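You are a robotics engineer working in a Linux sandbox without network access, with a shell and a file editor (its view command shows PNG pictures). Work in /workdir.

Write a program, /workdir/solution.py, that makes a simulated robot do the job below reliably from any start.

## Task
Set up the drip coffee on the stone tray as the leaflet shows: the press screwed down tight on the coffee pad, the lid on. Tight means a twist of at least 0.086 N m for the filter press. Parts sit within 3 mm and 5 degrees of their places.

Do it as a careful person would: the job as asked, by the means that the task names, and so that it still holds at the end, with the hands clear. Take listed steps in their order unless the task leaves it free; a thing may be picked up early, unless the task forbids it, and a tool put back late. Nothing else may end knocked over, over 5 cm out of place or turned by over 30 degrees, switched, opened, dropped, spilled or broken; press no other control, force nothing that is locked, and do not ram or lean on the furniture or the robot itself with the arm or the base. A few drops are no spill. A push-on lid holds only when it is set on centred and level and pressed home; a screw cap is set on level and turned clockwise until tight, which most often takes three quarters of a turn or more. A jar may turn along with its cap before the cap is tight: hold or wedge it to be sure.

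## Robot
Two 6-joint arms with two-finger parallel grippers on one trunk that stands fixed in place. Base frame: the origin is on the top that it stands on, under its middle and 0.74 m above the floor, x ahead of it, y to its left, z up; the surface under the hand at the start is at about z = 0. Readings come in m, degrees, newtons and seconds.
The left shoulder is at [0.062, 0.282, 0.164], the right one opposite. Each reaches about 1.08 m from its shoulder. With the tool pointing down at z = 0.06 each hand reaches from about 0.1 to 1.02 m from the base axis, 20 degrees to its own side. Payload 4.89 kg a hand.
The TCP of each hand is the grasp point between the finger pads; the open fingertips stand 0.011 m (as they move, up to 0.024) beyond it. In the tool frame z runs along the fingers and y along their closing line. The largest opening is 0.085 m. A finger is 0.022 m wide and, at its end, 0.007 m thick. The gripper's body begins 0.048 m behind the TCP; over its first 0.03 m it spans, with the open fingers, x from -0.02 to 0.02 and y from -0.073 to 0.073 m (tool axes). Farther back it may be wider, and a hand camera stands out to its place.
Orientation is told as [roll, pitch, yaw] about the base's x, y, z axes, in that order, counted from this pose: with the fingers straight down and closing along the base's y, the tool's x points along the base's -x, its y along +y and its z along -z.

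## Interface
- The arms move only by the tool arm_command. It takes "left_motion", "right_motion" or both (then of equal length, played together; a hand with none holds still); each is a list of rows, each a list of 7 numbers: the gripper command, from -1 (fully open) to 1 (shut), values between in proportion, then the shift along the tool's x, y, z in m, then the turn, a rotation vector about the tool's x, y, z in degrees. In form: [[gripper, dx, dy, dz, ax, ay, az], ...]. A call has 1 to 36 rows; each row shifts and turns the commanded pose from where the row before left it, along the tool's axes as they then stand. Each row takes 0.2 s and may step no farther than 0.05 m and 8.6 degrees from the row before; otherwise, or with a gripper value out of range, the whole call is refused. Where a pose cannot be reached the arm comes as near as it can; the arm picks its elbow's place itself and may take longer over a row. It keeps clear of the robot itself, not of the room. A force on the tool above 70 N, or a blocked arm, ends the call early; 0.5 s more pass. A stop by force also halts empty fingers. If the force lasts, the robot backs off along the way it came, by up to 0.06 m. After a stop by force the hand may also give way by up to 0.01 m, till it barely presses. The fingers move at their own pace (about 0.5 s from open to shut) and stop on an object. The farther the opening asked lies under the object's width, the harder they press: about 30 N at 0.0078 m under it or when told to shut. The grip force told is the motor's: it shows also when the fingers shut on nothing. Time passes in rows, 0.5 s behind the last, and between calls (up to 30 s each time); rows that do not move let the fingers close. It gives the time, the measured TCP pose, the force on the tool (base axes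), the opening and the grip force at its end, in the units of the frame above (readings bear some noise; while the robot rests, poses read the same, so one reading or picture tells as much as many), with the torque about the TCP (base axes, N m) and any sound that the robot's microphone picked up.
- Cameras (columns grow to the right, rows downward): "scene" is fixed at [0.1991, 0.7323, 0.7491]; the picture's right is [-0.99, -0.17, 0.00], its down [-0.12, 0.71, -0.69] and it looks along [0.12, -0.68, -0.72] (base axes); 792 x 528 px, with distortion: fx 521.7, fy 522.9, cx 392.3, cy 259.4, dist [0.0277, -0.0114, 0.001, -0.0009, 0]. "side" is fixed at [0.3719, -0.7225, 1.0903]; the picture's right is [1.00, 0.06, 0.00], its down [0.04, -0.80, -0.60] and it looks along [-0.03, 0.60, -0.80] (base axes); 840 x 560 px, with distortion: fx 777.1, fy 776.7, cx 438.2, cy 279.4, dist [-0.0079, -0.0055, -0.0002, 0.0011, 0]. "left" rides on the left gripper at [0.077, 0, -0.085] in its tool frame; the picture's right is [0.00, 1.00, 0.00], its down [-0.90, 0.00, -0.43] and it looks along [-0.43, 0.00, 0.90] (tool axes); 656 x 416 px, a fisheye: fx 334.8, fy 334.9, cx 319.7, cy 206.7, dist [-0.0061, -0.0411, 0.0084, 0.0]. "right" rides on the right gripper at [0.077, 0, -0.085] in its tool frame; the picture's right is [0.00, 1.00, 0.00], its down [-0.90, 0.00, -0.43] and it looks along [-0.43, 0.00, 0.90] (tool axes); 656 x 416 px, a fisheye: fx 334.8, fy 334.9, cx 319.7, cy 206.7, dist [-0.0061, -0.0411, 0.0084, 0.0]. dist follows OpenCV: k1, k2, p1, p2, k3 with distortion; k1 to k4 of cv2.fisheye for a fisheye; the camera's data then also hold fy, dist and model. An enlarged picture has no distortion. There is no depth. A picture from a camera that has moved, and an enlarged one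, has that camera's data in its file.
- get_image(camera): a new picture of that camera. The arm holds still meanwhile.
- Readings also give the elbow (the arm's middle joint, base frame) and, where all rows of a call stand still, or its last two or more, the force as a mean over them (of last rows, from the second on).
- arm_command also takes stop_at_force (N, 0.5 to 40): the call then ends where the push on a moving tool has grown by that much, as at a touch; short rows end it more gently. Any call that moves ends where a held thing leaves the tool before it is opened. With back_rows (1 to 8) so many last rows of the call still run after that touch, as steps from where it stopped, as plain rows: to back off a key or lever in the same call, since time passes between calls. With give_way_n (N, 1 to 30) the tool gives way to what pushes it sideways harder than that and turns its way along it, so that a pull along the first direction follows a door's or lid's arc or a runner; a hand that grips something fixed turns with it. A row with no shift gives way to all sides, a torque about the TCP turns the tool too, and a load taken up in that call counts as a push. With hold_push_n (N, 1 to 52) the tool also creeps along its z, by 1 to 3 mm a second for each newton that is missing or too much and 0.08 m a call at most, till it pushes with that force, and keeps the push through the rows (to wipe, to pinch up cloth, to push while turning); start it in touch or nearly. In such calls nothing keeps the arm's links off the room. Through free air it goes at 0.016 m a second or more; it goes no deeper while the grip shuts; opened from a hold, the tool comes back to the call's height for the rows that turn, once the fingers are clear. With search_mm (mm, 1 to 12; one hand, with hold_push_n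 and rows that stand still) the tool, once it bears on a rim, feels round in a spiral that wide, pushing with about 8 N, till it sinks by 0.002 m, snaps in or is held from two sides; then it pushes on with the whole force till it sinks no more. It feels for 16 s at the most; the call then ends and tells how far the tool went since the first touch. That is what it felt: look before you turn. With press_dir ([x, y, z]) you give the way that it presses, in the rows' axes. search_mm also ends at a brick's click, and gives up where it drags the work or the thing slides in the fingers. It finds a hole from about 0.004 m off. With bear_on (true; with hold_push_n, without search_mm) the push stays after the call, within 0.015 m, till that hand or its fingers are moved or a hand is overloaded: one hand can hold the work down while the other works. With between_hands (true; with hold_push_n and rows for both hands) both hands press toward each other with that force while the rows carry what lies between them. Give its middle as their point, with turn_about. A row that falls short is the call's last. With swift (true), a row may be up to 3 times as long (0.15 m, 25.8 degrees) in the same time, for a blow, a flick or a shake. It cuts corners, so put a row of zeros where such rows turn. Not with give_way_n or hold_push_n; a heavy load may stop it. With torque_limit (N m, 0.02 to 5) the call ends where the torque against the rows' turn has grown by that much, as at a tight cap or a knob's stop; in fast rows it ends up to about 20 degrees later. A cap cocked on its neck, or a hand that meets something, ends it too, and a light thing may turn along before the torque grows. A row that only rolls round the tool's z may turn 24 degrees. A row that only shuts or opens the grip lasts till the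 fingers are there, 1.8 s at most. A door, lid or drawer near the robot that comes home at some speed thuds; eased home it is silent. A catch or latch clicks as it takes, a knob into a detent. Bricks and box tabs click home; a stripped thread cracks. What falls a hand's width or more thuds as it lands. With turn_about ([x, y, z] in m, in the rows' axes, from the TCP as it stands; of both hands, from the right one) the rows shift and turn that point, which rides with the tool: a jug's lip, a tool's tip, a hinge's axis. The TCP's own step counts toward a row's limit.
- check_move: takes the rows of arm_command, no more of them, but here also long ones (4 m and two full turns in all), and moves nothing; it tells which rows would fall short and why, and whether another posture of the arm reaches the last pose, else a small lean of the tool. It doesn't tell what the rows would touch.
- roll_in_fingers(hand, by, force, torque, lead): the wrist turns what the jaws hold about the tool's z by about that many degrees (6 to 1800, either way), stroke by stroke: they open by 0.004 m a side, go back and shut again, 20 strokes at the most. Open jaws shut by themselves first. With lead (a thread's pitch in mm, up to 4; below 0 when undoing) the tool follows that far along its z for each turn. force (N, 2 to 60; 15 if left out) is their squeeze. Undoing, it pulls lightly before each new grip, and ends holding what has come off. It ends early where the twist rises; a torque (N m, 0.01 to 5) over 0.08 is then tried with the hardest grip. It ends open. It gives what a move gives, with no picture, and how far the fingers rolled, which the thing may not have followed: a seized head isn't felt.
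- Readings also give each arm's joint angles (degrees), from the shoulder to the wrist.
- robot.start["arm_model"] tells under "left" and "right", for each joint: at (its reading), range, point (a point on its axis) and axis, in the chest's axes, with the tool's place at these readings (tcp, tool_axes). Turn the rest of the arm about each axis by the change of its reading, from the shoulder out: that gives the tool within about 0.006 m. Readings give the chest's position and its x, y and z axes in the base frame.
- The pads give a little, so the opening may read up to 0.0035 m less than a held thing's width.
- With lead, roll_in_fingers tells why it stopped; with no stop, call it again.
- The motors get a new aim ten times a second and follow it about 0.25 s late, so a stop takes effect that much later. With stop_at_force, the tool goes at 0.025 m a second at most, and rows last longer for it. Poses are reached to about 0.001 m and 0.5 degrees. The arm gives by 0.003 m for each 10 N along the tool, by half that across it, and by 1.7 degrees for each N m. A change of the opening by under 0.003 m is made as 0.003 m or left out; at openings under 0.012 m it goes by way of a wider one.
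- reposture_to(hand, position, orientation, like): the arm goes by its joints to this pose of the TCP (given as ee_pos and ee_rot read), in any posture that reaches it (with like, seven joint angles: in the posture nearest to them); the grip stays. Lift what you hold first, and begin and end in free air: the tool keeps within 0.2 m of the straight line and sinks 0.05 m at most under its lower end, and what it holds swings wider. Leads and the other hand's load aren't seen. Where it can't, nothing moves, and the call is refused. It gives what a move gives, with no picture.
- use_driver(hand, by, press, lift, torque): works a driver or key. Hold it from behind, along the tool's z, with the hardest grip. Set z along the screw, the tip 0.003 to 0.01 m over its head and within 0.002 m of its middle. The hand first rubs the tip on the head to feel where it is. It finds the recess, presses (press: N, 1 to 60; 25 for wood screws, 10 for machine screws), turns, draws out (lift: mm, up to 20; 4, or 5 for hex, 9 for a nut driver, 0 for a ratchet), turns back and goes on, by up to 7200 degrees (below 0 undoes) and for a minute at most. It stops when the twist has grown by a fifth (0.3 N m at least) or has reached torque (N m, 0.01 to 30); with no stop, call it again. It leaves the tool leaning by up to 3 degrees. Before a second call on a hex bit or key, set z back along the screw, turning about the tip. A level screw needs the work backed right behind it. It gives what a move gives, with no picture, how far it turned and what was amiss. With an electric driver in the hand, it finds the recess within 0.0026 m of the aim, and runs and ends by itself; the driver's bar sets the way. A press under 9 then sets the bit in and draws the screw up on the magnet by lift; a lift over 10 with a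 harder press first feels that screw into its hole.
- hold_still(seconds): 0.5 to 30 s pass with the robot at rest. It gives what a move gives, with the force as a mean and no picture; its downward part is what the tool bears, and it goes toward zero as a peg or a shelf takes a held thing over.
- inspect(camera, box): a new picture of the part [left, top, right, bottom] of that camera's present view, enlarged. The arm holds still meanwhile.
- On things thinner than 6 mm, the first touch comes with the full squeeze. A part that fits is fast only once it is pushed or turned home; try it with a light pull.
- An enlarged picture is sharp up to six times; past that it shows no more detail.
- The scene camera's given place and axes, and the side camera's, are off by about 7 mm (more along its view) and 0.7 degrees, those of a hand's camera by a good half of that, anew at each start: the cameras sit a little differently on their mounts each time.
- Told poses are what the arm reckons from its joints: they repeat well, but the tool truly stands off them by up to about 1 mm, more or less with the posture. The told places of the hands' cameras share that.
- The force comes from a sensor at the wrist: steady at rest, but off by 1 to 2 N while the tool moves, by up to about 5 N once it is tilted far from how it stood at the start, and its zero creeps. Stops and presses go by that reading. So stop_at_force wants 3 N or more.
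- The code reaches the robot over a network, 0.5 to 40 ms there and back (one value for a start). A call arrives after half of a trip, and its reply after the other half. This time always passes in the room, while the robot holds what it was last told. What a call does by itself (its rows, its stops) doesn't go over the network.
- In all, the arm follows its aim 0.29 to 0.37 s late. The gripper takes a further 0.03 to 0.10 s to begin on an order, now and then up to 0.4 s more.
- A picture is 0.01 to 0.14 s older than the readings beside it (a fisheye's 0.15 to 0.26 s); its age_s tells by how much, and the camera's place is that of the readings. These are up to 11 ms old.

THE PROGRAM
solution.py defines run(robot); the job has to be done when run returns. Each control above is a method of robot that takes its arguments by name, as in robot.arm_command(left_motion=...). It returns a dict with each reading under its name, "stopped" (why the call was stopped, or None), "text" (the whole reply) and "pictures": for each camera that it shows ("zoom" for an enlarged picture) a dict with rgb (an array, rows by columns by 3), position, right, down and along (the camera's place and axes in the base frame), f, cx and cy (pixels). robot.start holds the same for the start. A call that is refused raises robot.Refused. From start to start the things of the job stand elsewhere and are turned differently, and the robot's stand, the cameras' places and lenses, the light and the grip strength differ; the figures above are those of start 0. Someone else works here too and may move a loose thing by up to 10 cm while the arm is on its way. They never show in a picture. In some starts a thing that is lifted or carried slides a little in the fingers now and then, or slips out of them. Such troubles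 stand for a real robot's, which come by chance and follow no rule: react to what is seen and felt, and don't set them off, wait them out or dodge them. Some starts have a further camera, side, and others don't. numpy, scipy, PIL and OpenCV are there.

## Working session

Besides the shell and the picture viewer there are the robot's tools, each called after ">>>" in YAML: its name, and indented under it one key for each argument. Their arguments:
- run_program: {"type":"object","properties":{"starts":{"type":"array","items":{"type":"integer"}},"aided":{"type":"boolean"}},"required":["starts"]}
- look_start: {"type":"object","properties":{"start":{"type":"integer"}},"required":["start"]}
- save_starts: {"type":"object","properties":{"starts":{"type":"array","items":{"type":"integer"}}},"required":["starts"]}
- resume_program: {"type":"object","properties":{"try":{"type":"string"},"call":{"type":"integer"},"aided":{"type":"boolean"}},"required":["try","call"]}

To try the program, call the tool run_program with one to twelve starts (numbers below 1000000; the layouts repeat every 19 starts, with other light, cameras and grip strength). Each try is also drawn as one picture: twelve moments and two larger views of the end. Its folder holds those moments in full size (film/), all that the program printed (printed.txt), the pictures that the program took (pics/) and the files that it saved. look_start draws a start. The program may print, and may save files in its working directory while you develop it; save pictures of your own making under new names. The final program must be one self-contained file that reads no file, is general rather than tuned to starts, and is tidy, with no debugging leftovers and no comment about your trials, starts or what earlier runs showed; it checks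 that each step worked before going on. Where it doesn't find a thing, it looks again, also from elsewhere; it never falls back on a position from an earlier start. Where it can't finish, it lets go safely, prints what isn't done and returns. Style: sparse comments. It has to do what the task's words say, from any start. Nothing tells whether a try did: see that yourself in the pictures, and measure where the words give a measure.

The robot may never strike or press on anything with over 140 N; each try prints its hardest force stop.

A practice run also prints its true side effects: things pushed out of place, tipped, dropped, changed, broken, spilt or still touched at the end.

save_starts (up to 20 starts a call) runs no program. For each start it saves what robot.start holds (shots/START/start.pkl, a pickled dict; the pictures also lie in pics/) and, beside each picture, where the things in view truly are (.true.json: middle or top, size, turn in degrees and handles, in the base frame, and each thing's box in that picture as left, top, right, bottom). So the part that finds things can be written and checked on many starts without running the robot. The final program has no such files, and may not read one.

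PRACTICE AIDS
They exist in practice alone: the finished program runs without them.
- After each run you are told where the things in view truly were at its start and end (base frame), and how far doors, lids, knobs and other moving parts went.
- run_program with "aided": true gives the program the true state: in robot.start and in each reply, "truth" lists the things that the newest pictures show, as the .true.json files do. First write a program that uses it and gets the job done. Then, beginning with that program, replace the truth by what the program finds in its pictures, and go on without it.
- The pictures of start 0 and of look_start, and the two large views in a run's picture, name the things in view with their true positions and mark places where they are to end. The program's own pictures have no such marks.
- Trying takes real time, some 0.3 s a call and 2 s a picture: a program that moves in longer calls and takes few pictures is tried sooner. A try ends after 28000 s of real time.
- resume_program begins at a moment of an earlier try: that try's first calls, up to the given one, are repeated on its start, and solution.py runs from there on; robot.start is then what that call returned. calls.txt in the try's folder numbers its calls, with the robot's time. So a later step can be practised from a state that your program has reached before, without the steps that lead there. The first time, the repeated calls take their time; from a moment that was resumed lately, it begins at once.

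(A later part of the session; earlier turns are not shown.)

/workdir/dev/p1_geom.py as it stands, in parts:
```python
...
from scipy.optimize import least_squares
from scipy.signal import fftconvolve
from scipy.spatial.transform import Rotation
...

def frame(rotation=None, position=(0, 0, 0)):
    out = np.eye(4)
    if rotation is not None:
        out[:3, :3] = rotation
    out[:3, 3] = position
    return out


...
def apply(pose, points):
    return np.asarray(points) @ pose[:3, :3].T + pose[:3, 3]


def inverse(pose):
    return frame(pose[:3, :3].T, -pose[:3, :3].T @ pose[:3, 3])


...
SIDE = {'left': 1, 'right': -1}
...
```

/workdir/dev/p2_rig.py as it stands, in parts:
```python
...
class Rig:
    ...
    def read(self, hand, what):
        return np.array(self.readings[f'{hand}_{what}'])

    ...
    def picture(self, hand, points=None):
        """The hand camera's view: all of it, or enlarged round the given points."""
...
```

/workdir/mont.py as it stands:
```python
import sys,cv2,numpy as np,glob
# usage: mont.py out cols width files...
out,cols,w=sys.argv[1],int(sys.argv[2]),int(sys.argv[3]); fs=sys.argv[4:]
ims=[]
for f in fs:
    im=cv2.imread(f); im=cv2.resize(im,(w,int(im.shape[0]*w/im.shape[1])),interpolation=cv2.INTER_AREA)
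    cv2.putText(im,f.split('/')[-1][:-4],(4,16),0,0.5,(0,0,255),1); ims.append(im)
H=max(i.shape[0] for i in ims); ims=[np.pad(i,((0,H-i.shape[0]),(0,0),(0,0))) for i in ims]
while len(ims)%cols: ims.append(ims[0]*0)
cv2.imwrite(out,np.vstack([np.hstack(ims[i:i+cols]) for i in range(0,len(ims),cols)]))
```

View /workdir/v/a.png

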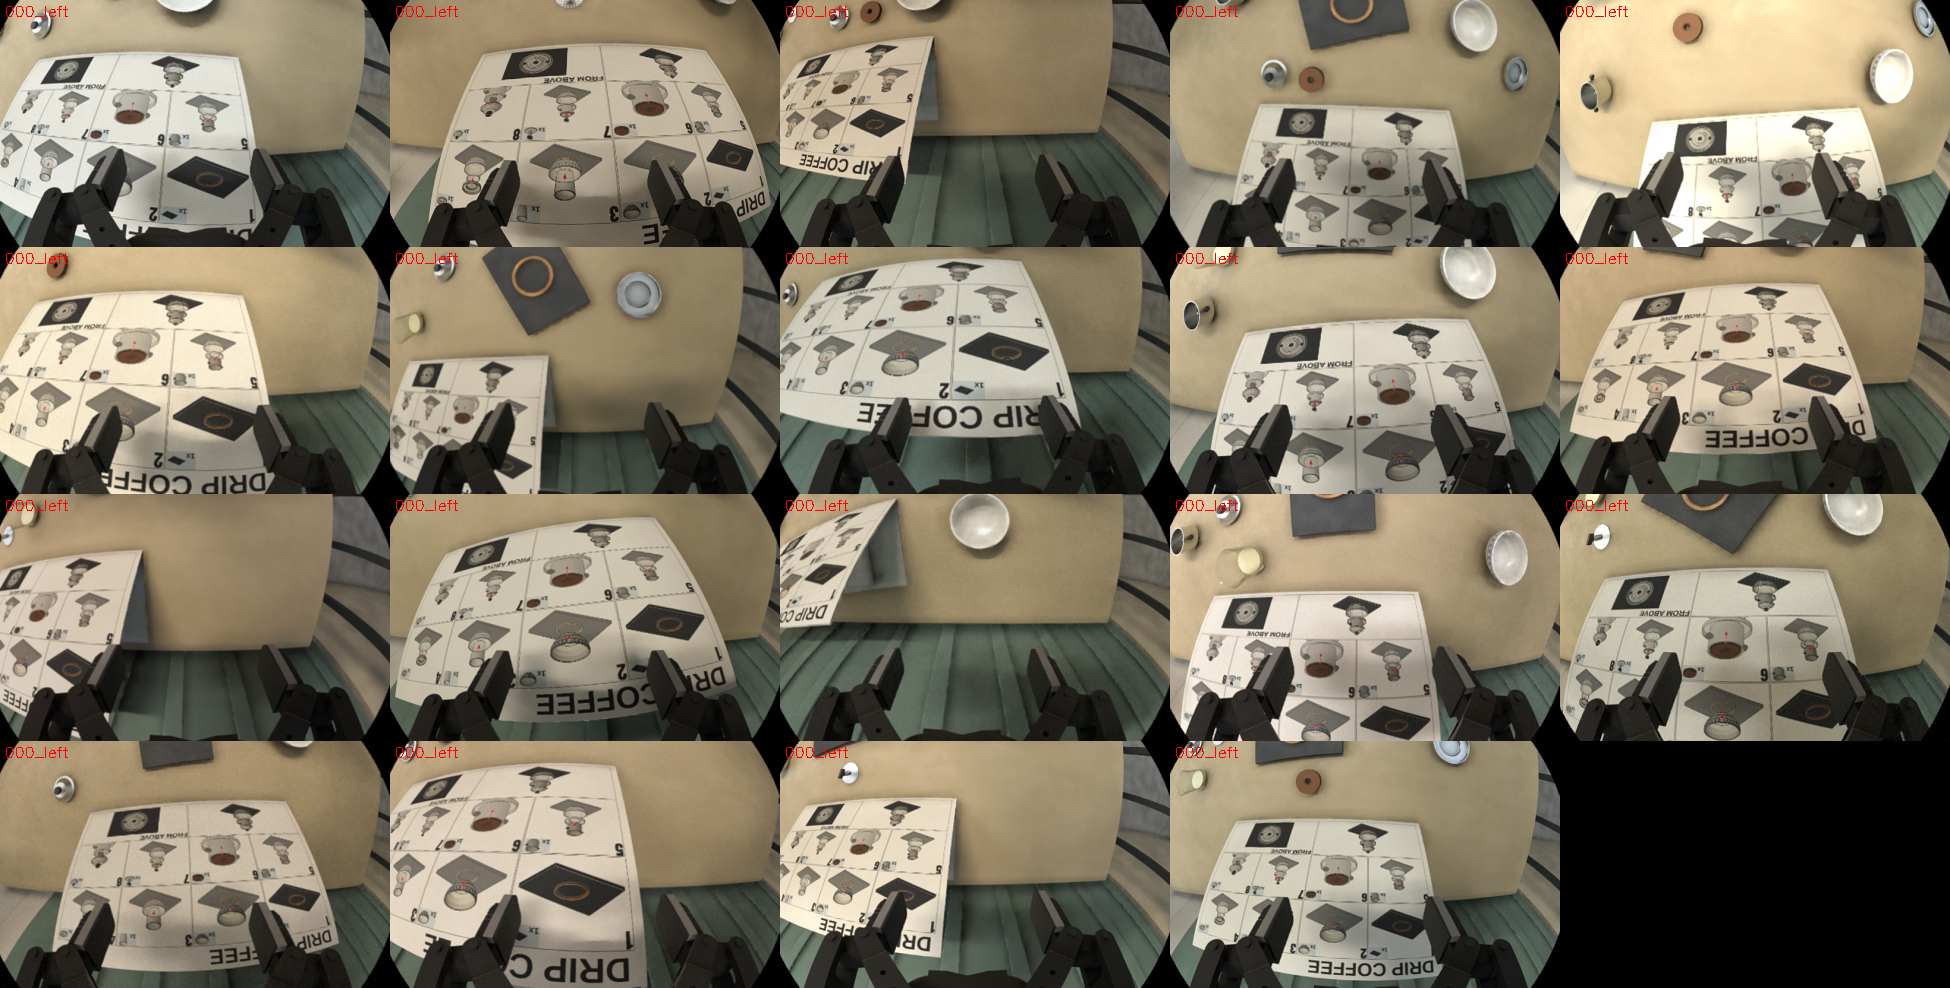

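```bash
cd /workdir && python3 mont.py v/a.png 5 390 shots/{0,1,2,3,4,5,6,7,8,9,10,11,12,13,14,15,16,17,18}/pics/000_scene.png; python3 mont.py v/b.png 5 390 $(ls shots/{0,1,2,3,4,5,6,7,8,9,10,11,12,13,14,15,16,17,18}/pics/000_side.png 2>/dev/null);  ls shots/{0,1,2,3,4,5,6,7,8,9,10,11,12,13,14,15,16,17,18}/pics/000_side.png 2>/dev/null | cut -d/ -f2 | xargs; python3 - <<'E'
import pickle,json,glob
for s in range(19):
    t={}
    for f in glob.glob(f'shots/{s}/pics/*.true.json'):
        j=json.load(open(f)); j=j if isinstance(j,list) else j.get('things',j)
        for x in j: t[x['name']]=x
    print(s,' '.join(f"{n.split()[-1][:4]}({x['centre'][0]:.2f},{x['centre'][1]:.2f})" for n,x in sorted(t.items())), t['stone tray'].get('turn',t['stone tray'].get('yaw')))
E
```

```text
0 1 10 11 12 13 14 15 16 17 18 2 3 4 5 6 7 8 9
0 glas(0.40,0.16) pad(0.22,0.25) cham(0.39,-0.23) lid(0.45,-0.02) plat(0.26,0.38) pres(0.29,-0.12) leaf(0.63,0.17) tray(0.21,0.08) bowl(0.42,0.29) 52.0
1 glas(0.33,-0.16) pad(0.17,0.19) cham(0.23,-0.30) lid(0.14,0.03) plat(0.06,0.17) pres(0.41,0.01) leaf(0.59,0.07) tray(0.28,0.03) bowl(0.33,0.28) -90.0
2 glas(0.27,-0.03) pad(0.45,0.20) cham(0.40,-0.21) lid(0.44,0.10) plat(0.23,0.41) pres(0.37,-0.11) leaf(0.62,0.13) tray(0.25,0.21) bowl(0.42,0.32) 104.0
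3 glas(0.14,-0.06) pad(0.48,-0.07) cham(0.27,-0.23) lid(0.47,-0.15) plat(0.44,0.41) pres(0.19,0.06) leaf(0.64,0.01) tray(0.34,0.02) bowl(0.35,0.25) -78.0
4 glas(0.25,-0.20) pad(0.38,-0.14) cham(0.47,-0.36) lid(0.17,-0.31) plat(0.29,0.36) pres(0.07,-0.12) leaf(0.64,-0.02) tray(0.22,0.09) bowl(0.44,0.23) 96.0
5 glas(0.10,-0.00) pad(0.37,-0.03) cham(0.07,-0.14) lid(0.22,-0.19) plat(0.26,0.09) pres(0.19,-0.03) leaf(0.54,0.11) tray(0.08,0.16) bowl(0.26,0.30) -8.0
6 glas(0.45,-0.03) pad(0.22,0.39) cham(0.32,-0.24) lid(0.34,0.08) plat(0.42,0.49) pres(0.23,0.13) leaf(0.65,0.10) tray(0.39,0.29) bowl(0.12,0.20) -152.0
7 glas(0.21,-0.10) pad(0.29,0.43) cham(0.34,-0.14) lid(0.53,-0.08) plat(0.25,0.55) pres(0.25,0.08) leaf(0.63,0.27) tray(0.26,0.25) bowl(0.45,0.41) 164.0
8 glas(0.38,-0.13) pad(0.14,0.25) cham(0.49,-0.20) lid(0.22,-0.13) plat(0.21,0.50) pres(0.21,0.09) leaf(0.64,0.12) tray(0.35,0.09) bowl(0.43,0.30) -92.0
9 glas(0.24,-0.18) pad(0.15,0.27) cham(0.10,-0.05) lid(0.23,-0.03) plat(0.26,0.44) pres(0.09,-0.18) leaf(0.54,0.18) tray(0.27,0.12) bowl(0.30,0.31) 163.0
10 glas(0.43,0.18) pad(0.19,0.36) cham(0.31,-0.10) lid(0.22,0.01) plat(0.36,0.50) pres(0.45,0.07) leaf(0.64,0.23) tray(0.25,0.19) bowl(0.37,0.36) -166.0
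11 glas(0.33,-0.15) pad(0.18,0.15) cham(0.28,-0.01) lid(0.16,-0.15) plat(0.35,0.53) pres(0.12,0.07) leaf(0.61,0.20) tray(0.35,0.16) bowl(0.35,0.37) 89.0
12 glas(0.36,-0.06) pad(0.38,0.42) cham(0.42,-0.27) lid(0.19,0.10) plat(0.16,0.25) pres(0.15,-0.17) leaf(0.59,-0.01) tray(0.36,0.16) bowl(0.54,0.36) -88.0
13 glas(0.49,0.02) pad(0.11,0.24) cham(0.41,-0.16) lid(0.38,-0.04) plat(0.29,0.35) pres(0.20,0.15) leaf(0.65,0.11) tray(0.36,0.17) bowl(0.47,0.49) 3.0
14 glas(0.33,-0.10) pad(0.20,0.36) cham(0.29,-0.26) lid(0.06,-0.10) plat(0.19,0.00) pres(0.43,-0.09) leaf(0.61,0.12) tray(0.38,0.14) bowl(0.39,0.36) -124.0
15 glas(0.32,-0.20) pad(0.27,0.13) cham(0.16,-0.13) lid(0.48,-0.24) plat(0.14,0.25) pres(0.14,0.01) leaf(0.63,0.04) tray(0.36,0.01) bowl(0.36,0.24) -173.0
16 glas(0.11,-0.12) pad(0.42,-0.27) cham(0.21,-0.33) lid(0.42,-0.40) plat(0.16,0.04) pres(0.30,-0.38) leaf(0.62,-0.17) tray(0.35,-0.12) bowl(0.14,0.23) -11.0
17 glas(0.15,0.18) pad(0.17,0.34) cham(0.36,-0.13) lid(0.25,-0.11) plat(0.25,0.54) pres(0.47,0.15) leaf(0.64,0.18) tray(0.33,0.12) bowl(0.33,0.36) -89.0
18 glas(0.40,-0.10) pad(0.46,0.21) cham(0.15,0.08) lid(0.29,-0.13) plat(0.37,0.50) pres(0.30,-0.03) leaf(0.64,0.22) tray(0.34,0.19) bowl(0.18,0.25) -90.0
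```

View /workdir/v/b.png

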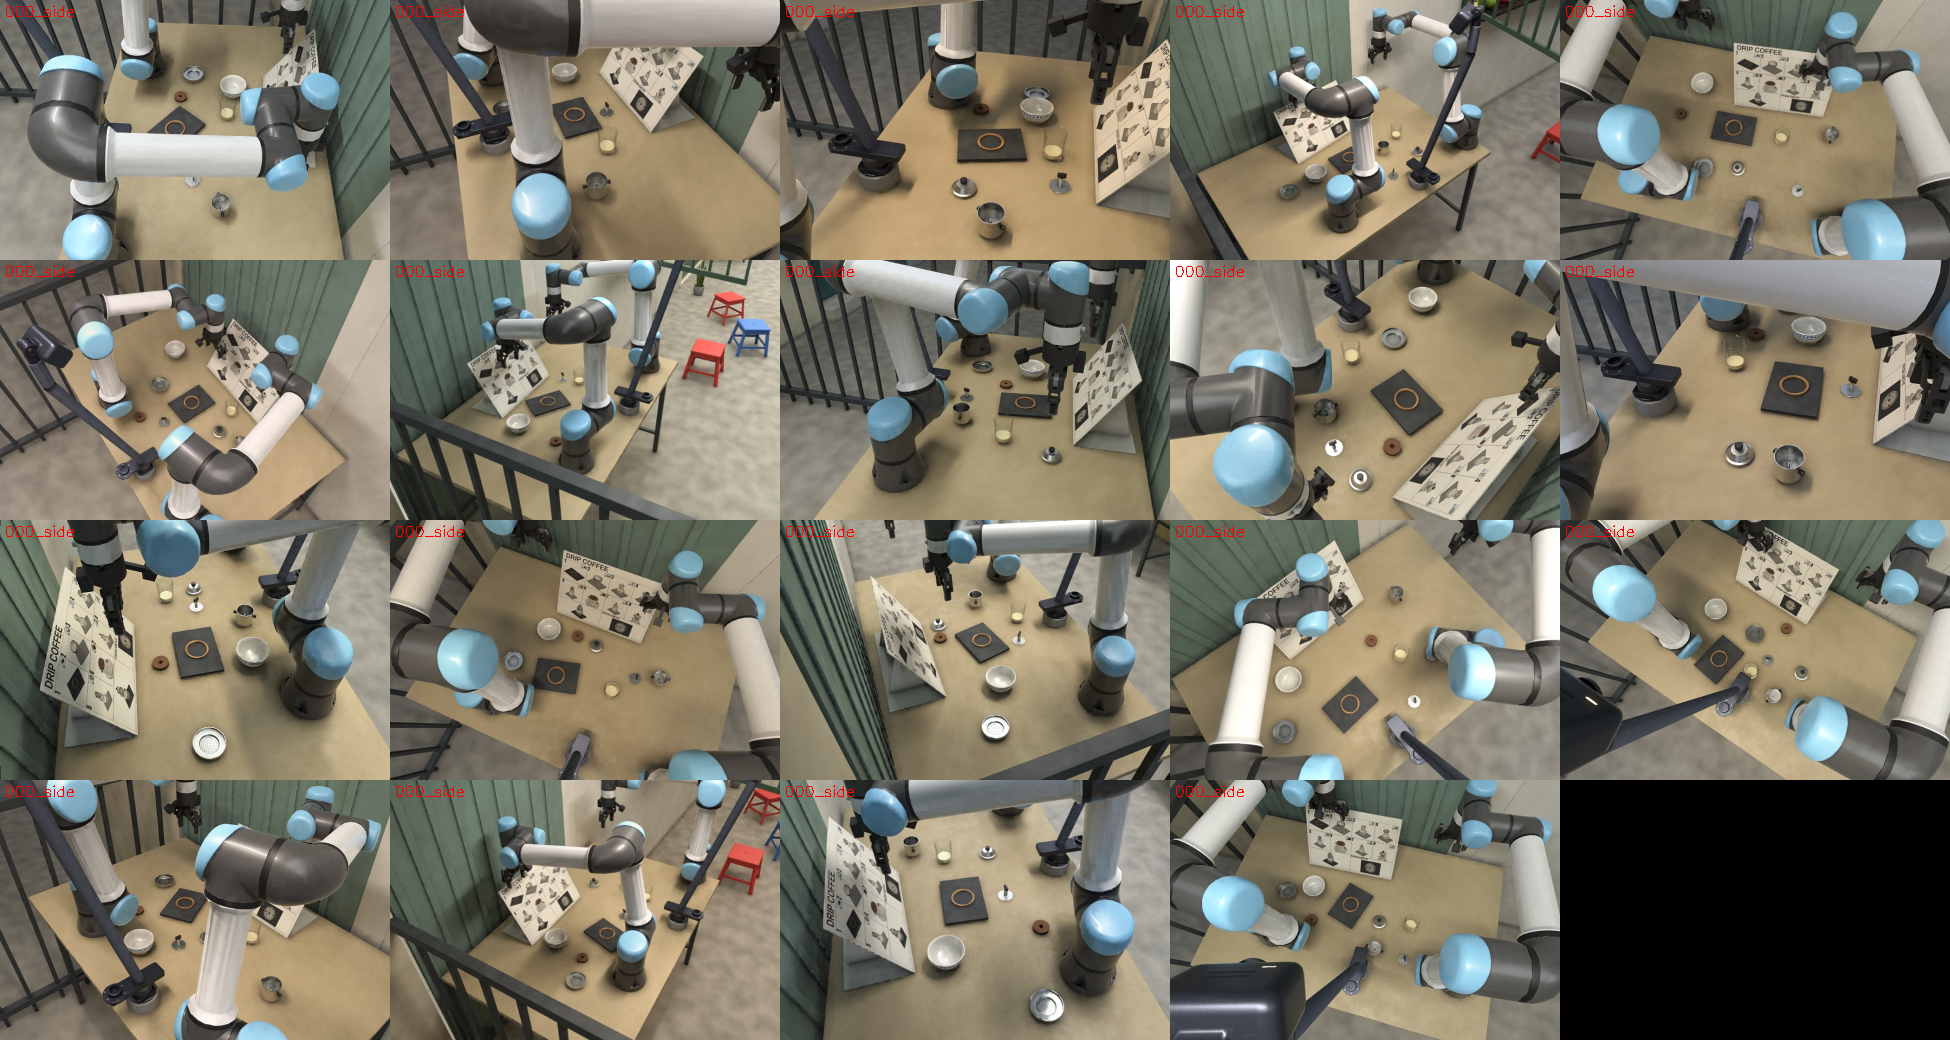

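```bash
cd /workdir
cat > dev/p3_vision.py <<'E'
# ---------------------------------------------------------------- pictures

def camera_frame(shot):
    axes = np.stack([shot['right'], shot['down'], shot['along']], 1)
    return frame(Rotation.from_matrix(axes).as_matrix(), shot['position'])


def bend(lens, angle):
    """Distance from the picture's centre, in focal lengths, of a ray at this angle."""
    if 'dist' not in lens:
        return np.tan(np.minimum(angle, 1.5))
    angle = np.minimum(angle, 1.3)
    return angle * np.polyval([*lens['dist'][::-1], 1], angle ** 2)


def to_pixels(lens, points):
    radius = np.maximum(np.hypot(points[..., 0], points[..., 1]), 1e-9)
    scale = bend(lens, np.arctan2(radius, points[..., 2])) / radius
    return points[..., :2] * scale[..., None] * [lens['f'], lens.get('fy', lens['f'])] + [lens['cx'], lens['cy']]


def to_rays(lens, pixels):
    flat = (pixels - [lens['cx'], lens['cy']]) / [lens['f'], lens.get('fy', lens['f'])]
    radius = np.maximum(np.linalg.norm(flat, axis=1), 1e-9)
    angles = np.linspace(0, 1.3, 2000)
    angle = np.interp(radius, bend(lens, angles), angles)
    return np.c_[flat * (np.sin(angle) / radius)[:, None], np.cos(angle)]


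def edge_points(image, blur):
    """Sub-pixel edge points and their normals."""
    smooth = cv2.GaussianBlur(np.sqrt(image + 8), (0, 0), blur)
    gx, gy = cv2.Scharr(smooth, -1, 1, 0) / 32, cv2.Scharr(smooth, -1, 0, 1) / 32
    xx, xy, yy = (gx * gx).sum(2), (gx * gy).sum(2), (gy * gy).sum(2)
    strength = np.sqrt((xx + yy + np.hypot(xx - yy, 2 * xy)) / 2)
    angle = np.arctan2(*(cv2.GaussianBlur(v, (0, 0), 1.2) for v in (2 * xy, xx - yy))) / 2
    nx, ny = np.cos(angle), np.sin(angle)
    rows, columns = np.indices(strength.shape, dtype=np.float32)
    before, after = (cv2.remap(strength, columns + s * nx, rows + s * ny, cv2.INTER_CUBIC,
                               borderMode=cv2.BORDER_REPLICATE) for s in (-1, 1))
    ridge = (strength > before) & (strength >= after) & (strength > 3 * np.percentile(strength, 35) + 0.01)
    offset = (after - before)[ridge] / (2 * (2 * strength - before - after)[ridge])
    normals = np.c_[nx[ridge], ny[ridge]].astype(float)
    return np.c_[columns[ridge], rows[ridge]] + offset[:, None] * normals, normals


class View:
    """A hand camera's picture, with its edges as rays in the camera's frame."""

    def __init__(self, shot, tool, mount):
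        self.lens, self.tool, self.mount = shot, tool, mount
        self.seat = inverse(tool) @ camera_frame(shot)
        self.image = shot['rgb'].astype(np.float32)
        pixels, normals = edge_points(self.image, 0.7 if 'dist' in shot else 1.1)
        self.rays = to_rays(shot, pixels)
        across = np.cross(self.rays, to_rays(shot, pixels + normals[:, ::-1] * [0.5, -0.5]))
        self.across = across / (np.linalg.norm(across, axis=1, keepdims=True) + 1e-15)

    @property
    def camera(self):
        return self.tool @ self.mount @ self.seat

    def pixels(self, points):
        return to_pixels(self.lens, apply(inverse(self.camera), points))

    def colours(self, points):
        """The colour at each point; NaN outside the picture."""
        spots = self.pixels(points)
        where = [spots[..., 1].ravel(), spots[..., 0].ravel()]
        channels = [map_coordinates(self.image[..., c], where, order=1, cval=np.nan) for c in range(3)]
        return np.stack(channels, -1).reshape(*spots.shape[:-1], 3)

    def on_level(self, pose, height, which=slice(None)):
        """Edges cast on a level of the pose's frame: points, and normals scaled by foreshortening."""
        camera = inverse(pose) @ self.camera
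        rays = self.rays[which] @ camera[:3, :3].T
        reach = (height - camera[2, 3]) / np.minimum(rays[:, 2], -0.05)
        return camera[:2, 3] + rays[:, :2] * reach[:, None], self.across[which] @ camera[:2, :3].T
E
sed -i 's/^from scipy.signal import fftconvolve/from scipy.ndimage import map_coordinates/' dev/p1_geom.py
cat > dev/data.py <<'E'
# offline helpers
import json,glob,os,sys
exec(open('/workdir/dev/p1_geom.py').read()); exec(open('/workdir/dev/p3_vision.py').read())
np.set_printoptions(precision=4,suppress=True,linewidth=160)
def load_shot(png):
    j=json.load(open(png[:-4]+'.json')); j['rgb']=cv2.imread(png)[...,::-1].copy(); return j
def load_run(d):
    log=[json.loads(l) for l in open(d+'/log.jsonl')]
    pics=[p for p in sorted(glob.glob(d+'/pics/*.png')) if not os.path.basename(p).startswith('000_')]
    mount={h:np.eye(4) for h in SIDE}; out=[]
    for l,p in zip(log,pics):
        v=View(load_shot(p),np.array(l['tool']),mount[l['hand']]); v.tag,v.hand,v.truth,v.file=l['tag'],l['hand'],l['truth'],p; out.append(v)
    return out,mount
def edge_img(v,s=1):
    im=cv2.resize(v.lens['rgb'][...,::-1],None,fx=s,fy=s,interpolation=cv2.INTER_CUBIC).copy()
    p=np.round((to_pixels(v.lens,v.rays)+0.5)*s-0.5).astype(int); p=np.clip(p,0,np.array(im.shape[1::-1])-1)
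    im[p[:,1],p[:,0]]=(0,0,255); return im
def grid(ims,cols,out):
    H=max(i.shape[0] for i in ims); W=max(i.shape[1] for i in ims)
    ims=[np.pad(i,((0,H-i.shape[0]),(0,W-i.shape[1]),(0,0))) for i in ims]
    while len(ims)%cols: ims.append(ims[0]*0)
    cv2.imwrite(out,np.vstack([np.hstack(ims[i:i+cols]) for i in range(0,len(ims),cols)]))
E
cat > /tmp/e.py <<'E'
exec(open('/workdir/dev/data.py').read())
import time; t=time.time()
V,M=load_run('/workdir/runs/013_start100'); print(time.time()-t,[len(v.rays) for v in V])
sel=[v for v in V if v.tag not in('survey','calib')]
grid([edge_img(v) for v in [sel[i] for i in (0,2,4,6,10,12)]],3,'/workdir/v/a.png')
cv2.imwrite('/workdir/v/b.png',edge_img(V[3],3))
E
python3 /tmp/e.py
```

```text
2.711709976196289 [18006, 18235, 18747, 22029, 8542, 8331, 8281, 9321, 7970, 8456, 13348, 12092, 18219, 17432, 20177, 22331, 9002, 7794, 9074, 8455, 9402, 8329, 15523, 14568, 28215, 23826, 14351, 16283, 9383, 8126, 10572, 9183, 9428, 9438]
```

View /workdir/v/a.png

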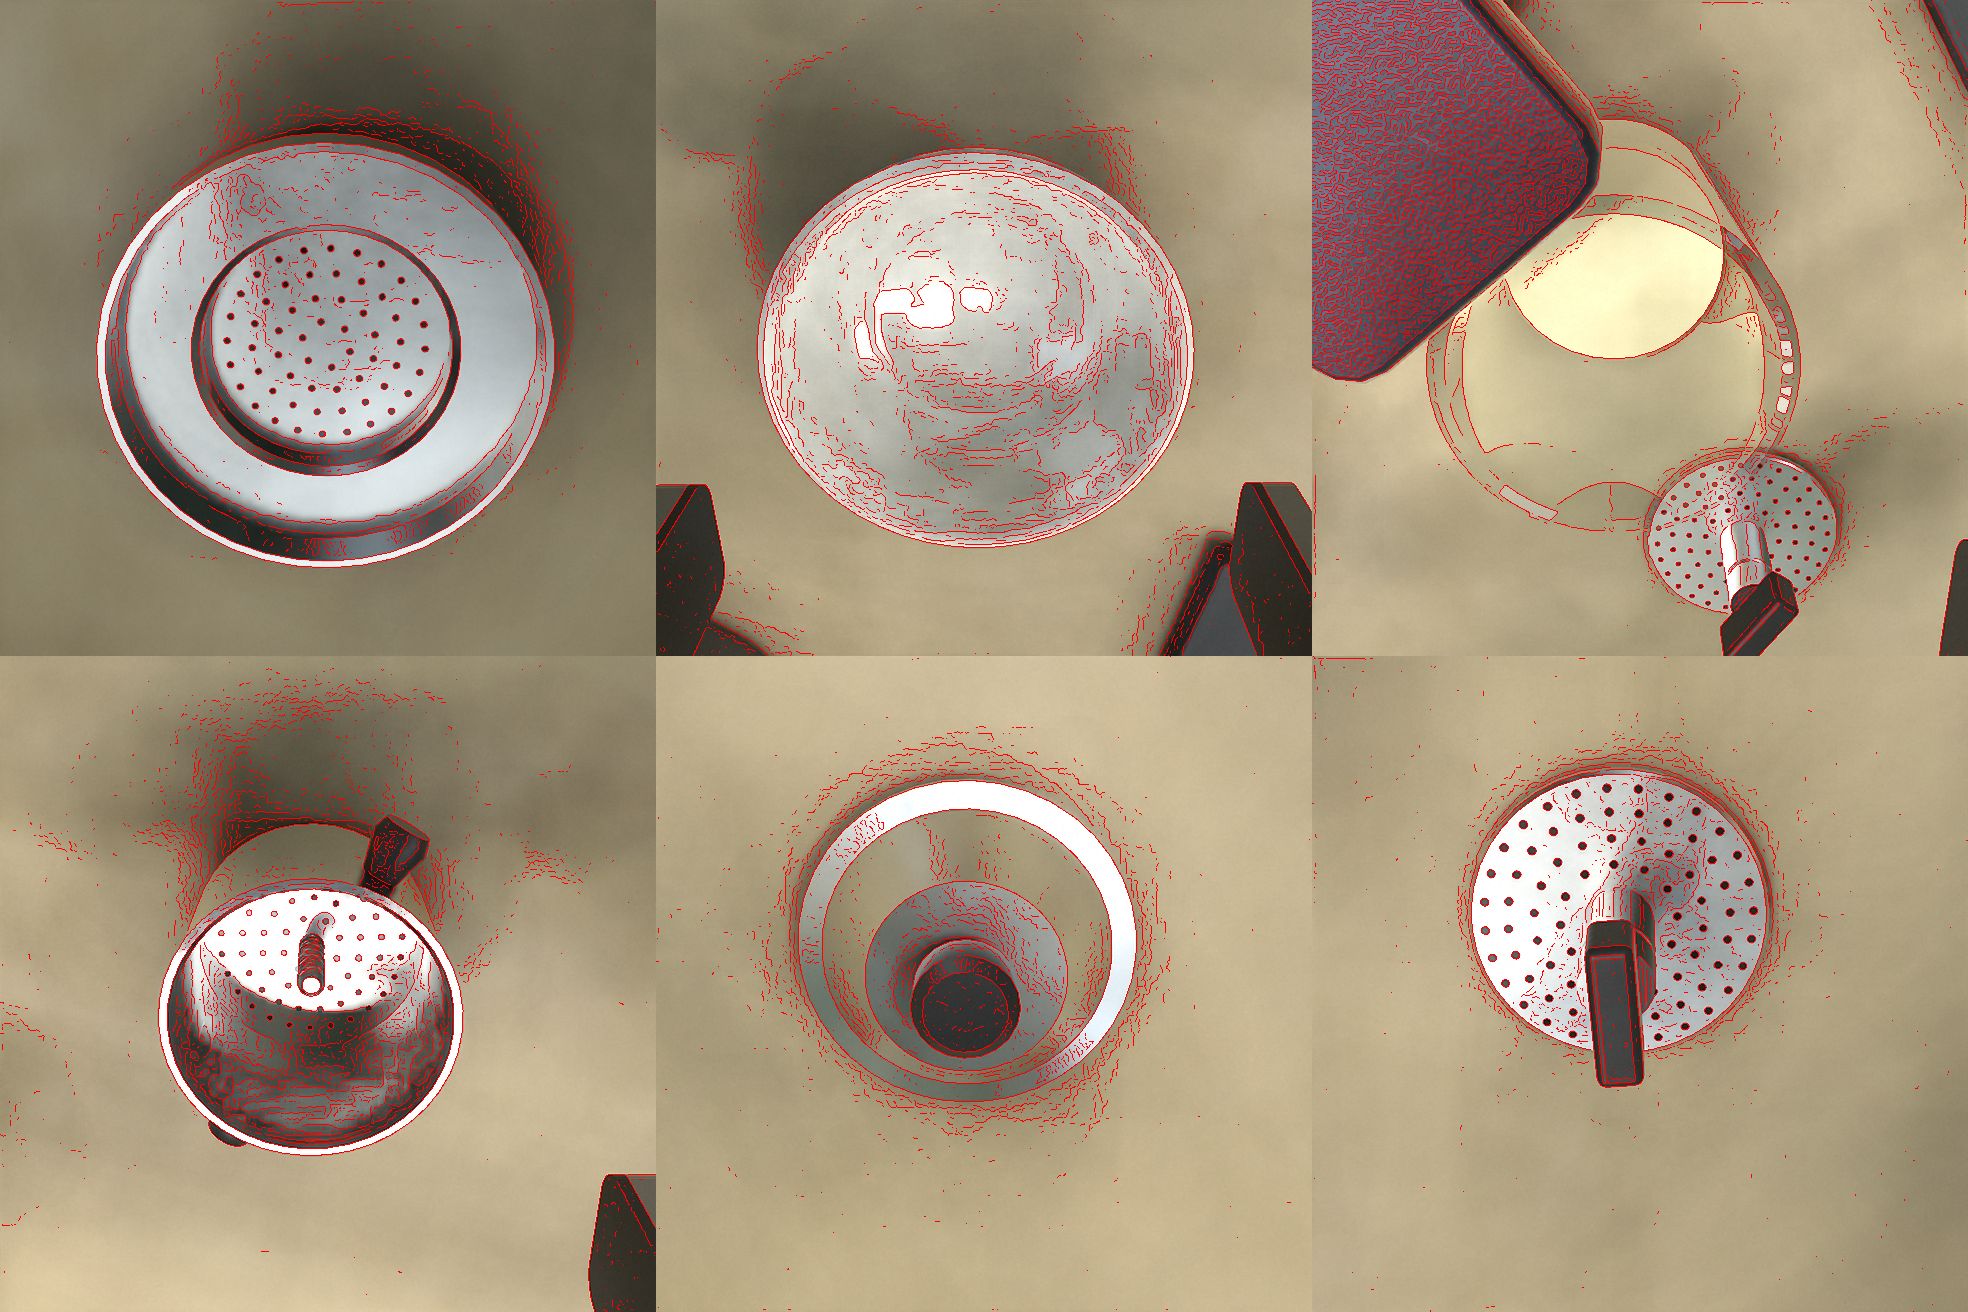

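View /workdir/v/b.png

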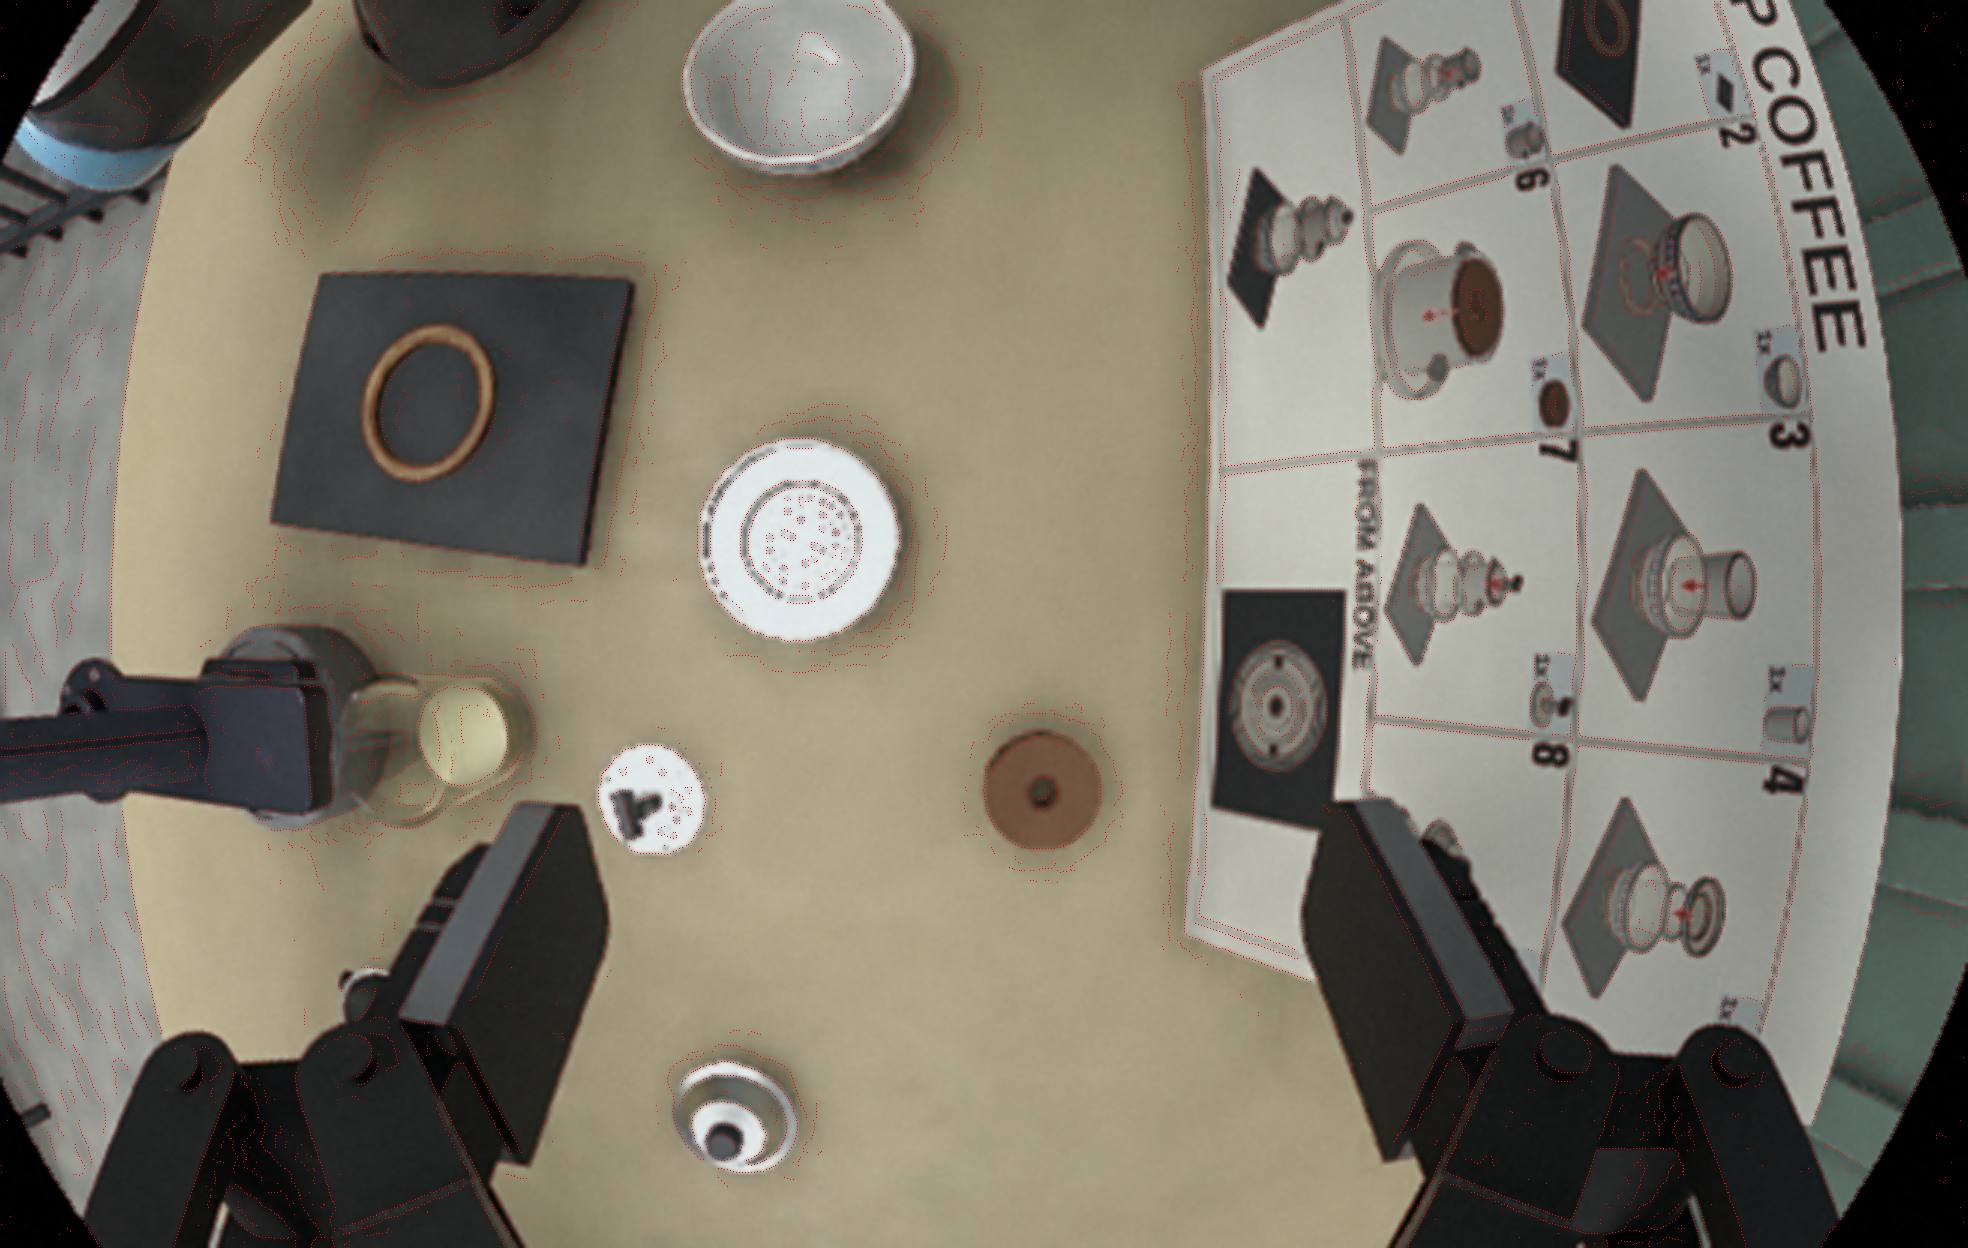

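```bash
cd /workdir && python3 - <<'E'
s=open('dev/p3_vision.py').read()
old=s[s.index("    before, after = (cv2.remap"):s.index("    normals = np.c_[nx")]
new='''    behind, before, after, beyond = (cv2.remap(strength, columns + s * nx, rows + s * ny, cv2.INTER_CUBIC,
                                               borderMode=cv2.BORDER_REPLICATE) for s in (-2.2, -1, 1, 2.2))
    foot = np.minimum(behind, beyond)
    sharp = strength - 1.7 * foot > 2.5 * np.percentile(strength, 35) + 0.008
    ridge = sharp & (strength > before) & (strength >= after)
    offset = (after - before)[ridge] / (2 * (2 * strength - before - after)[ridge])
'''
open('dev/p3_vision.py','w').write(s.replace(old,new))
E
python3 /tmp/e.py
```

```text
2.6694843769073486 [11152, 10221, 11891, 15478, 5059, 5127, 5058, 5420, 4860, 4777, 6866, 7590, 10867, 9701, 12452, 15545, 5348, 4820, 5697, 5068, 4848, 4986, 5760, 5834, 15349, 11458, 5919, 6557, 3557, 3112, 3714, 3604, 5077, 4507]
```

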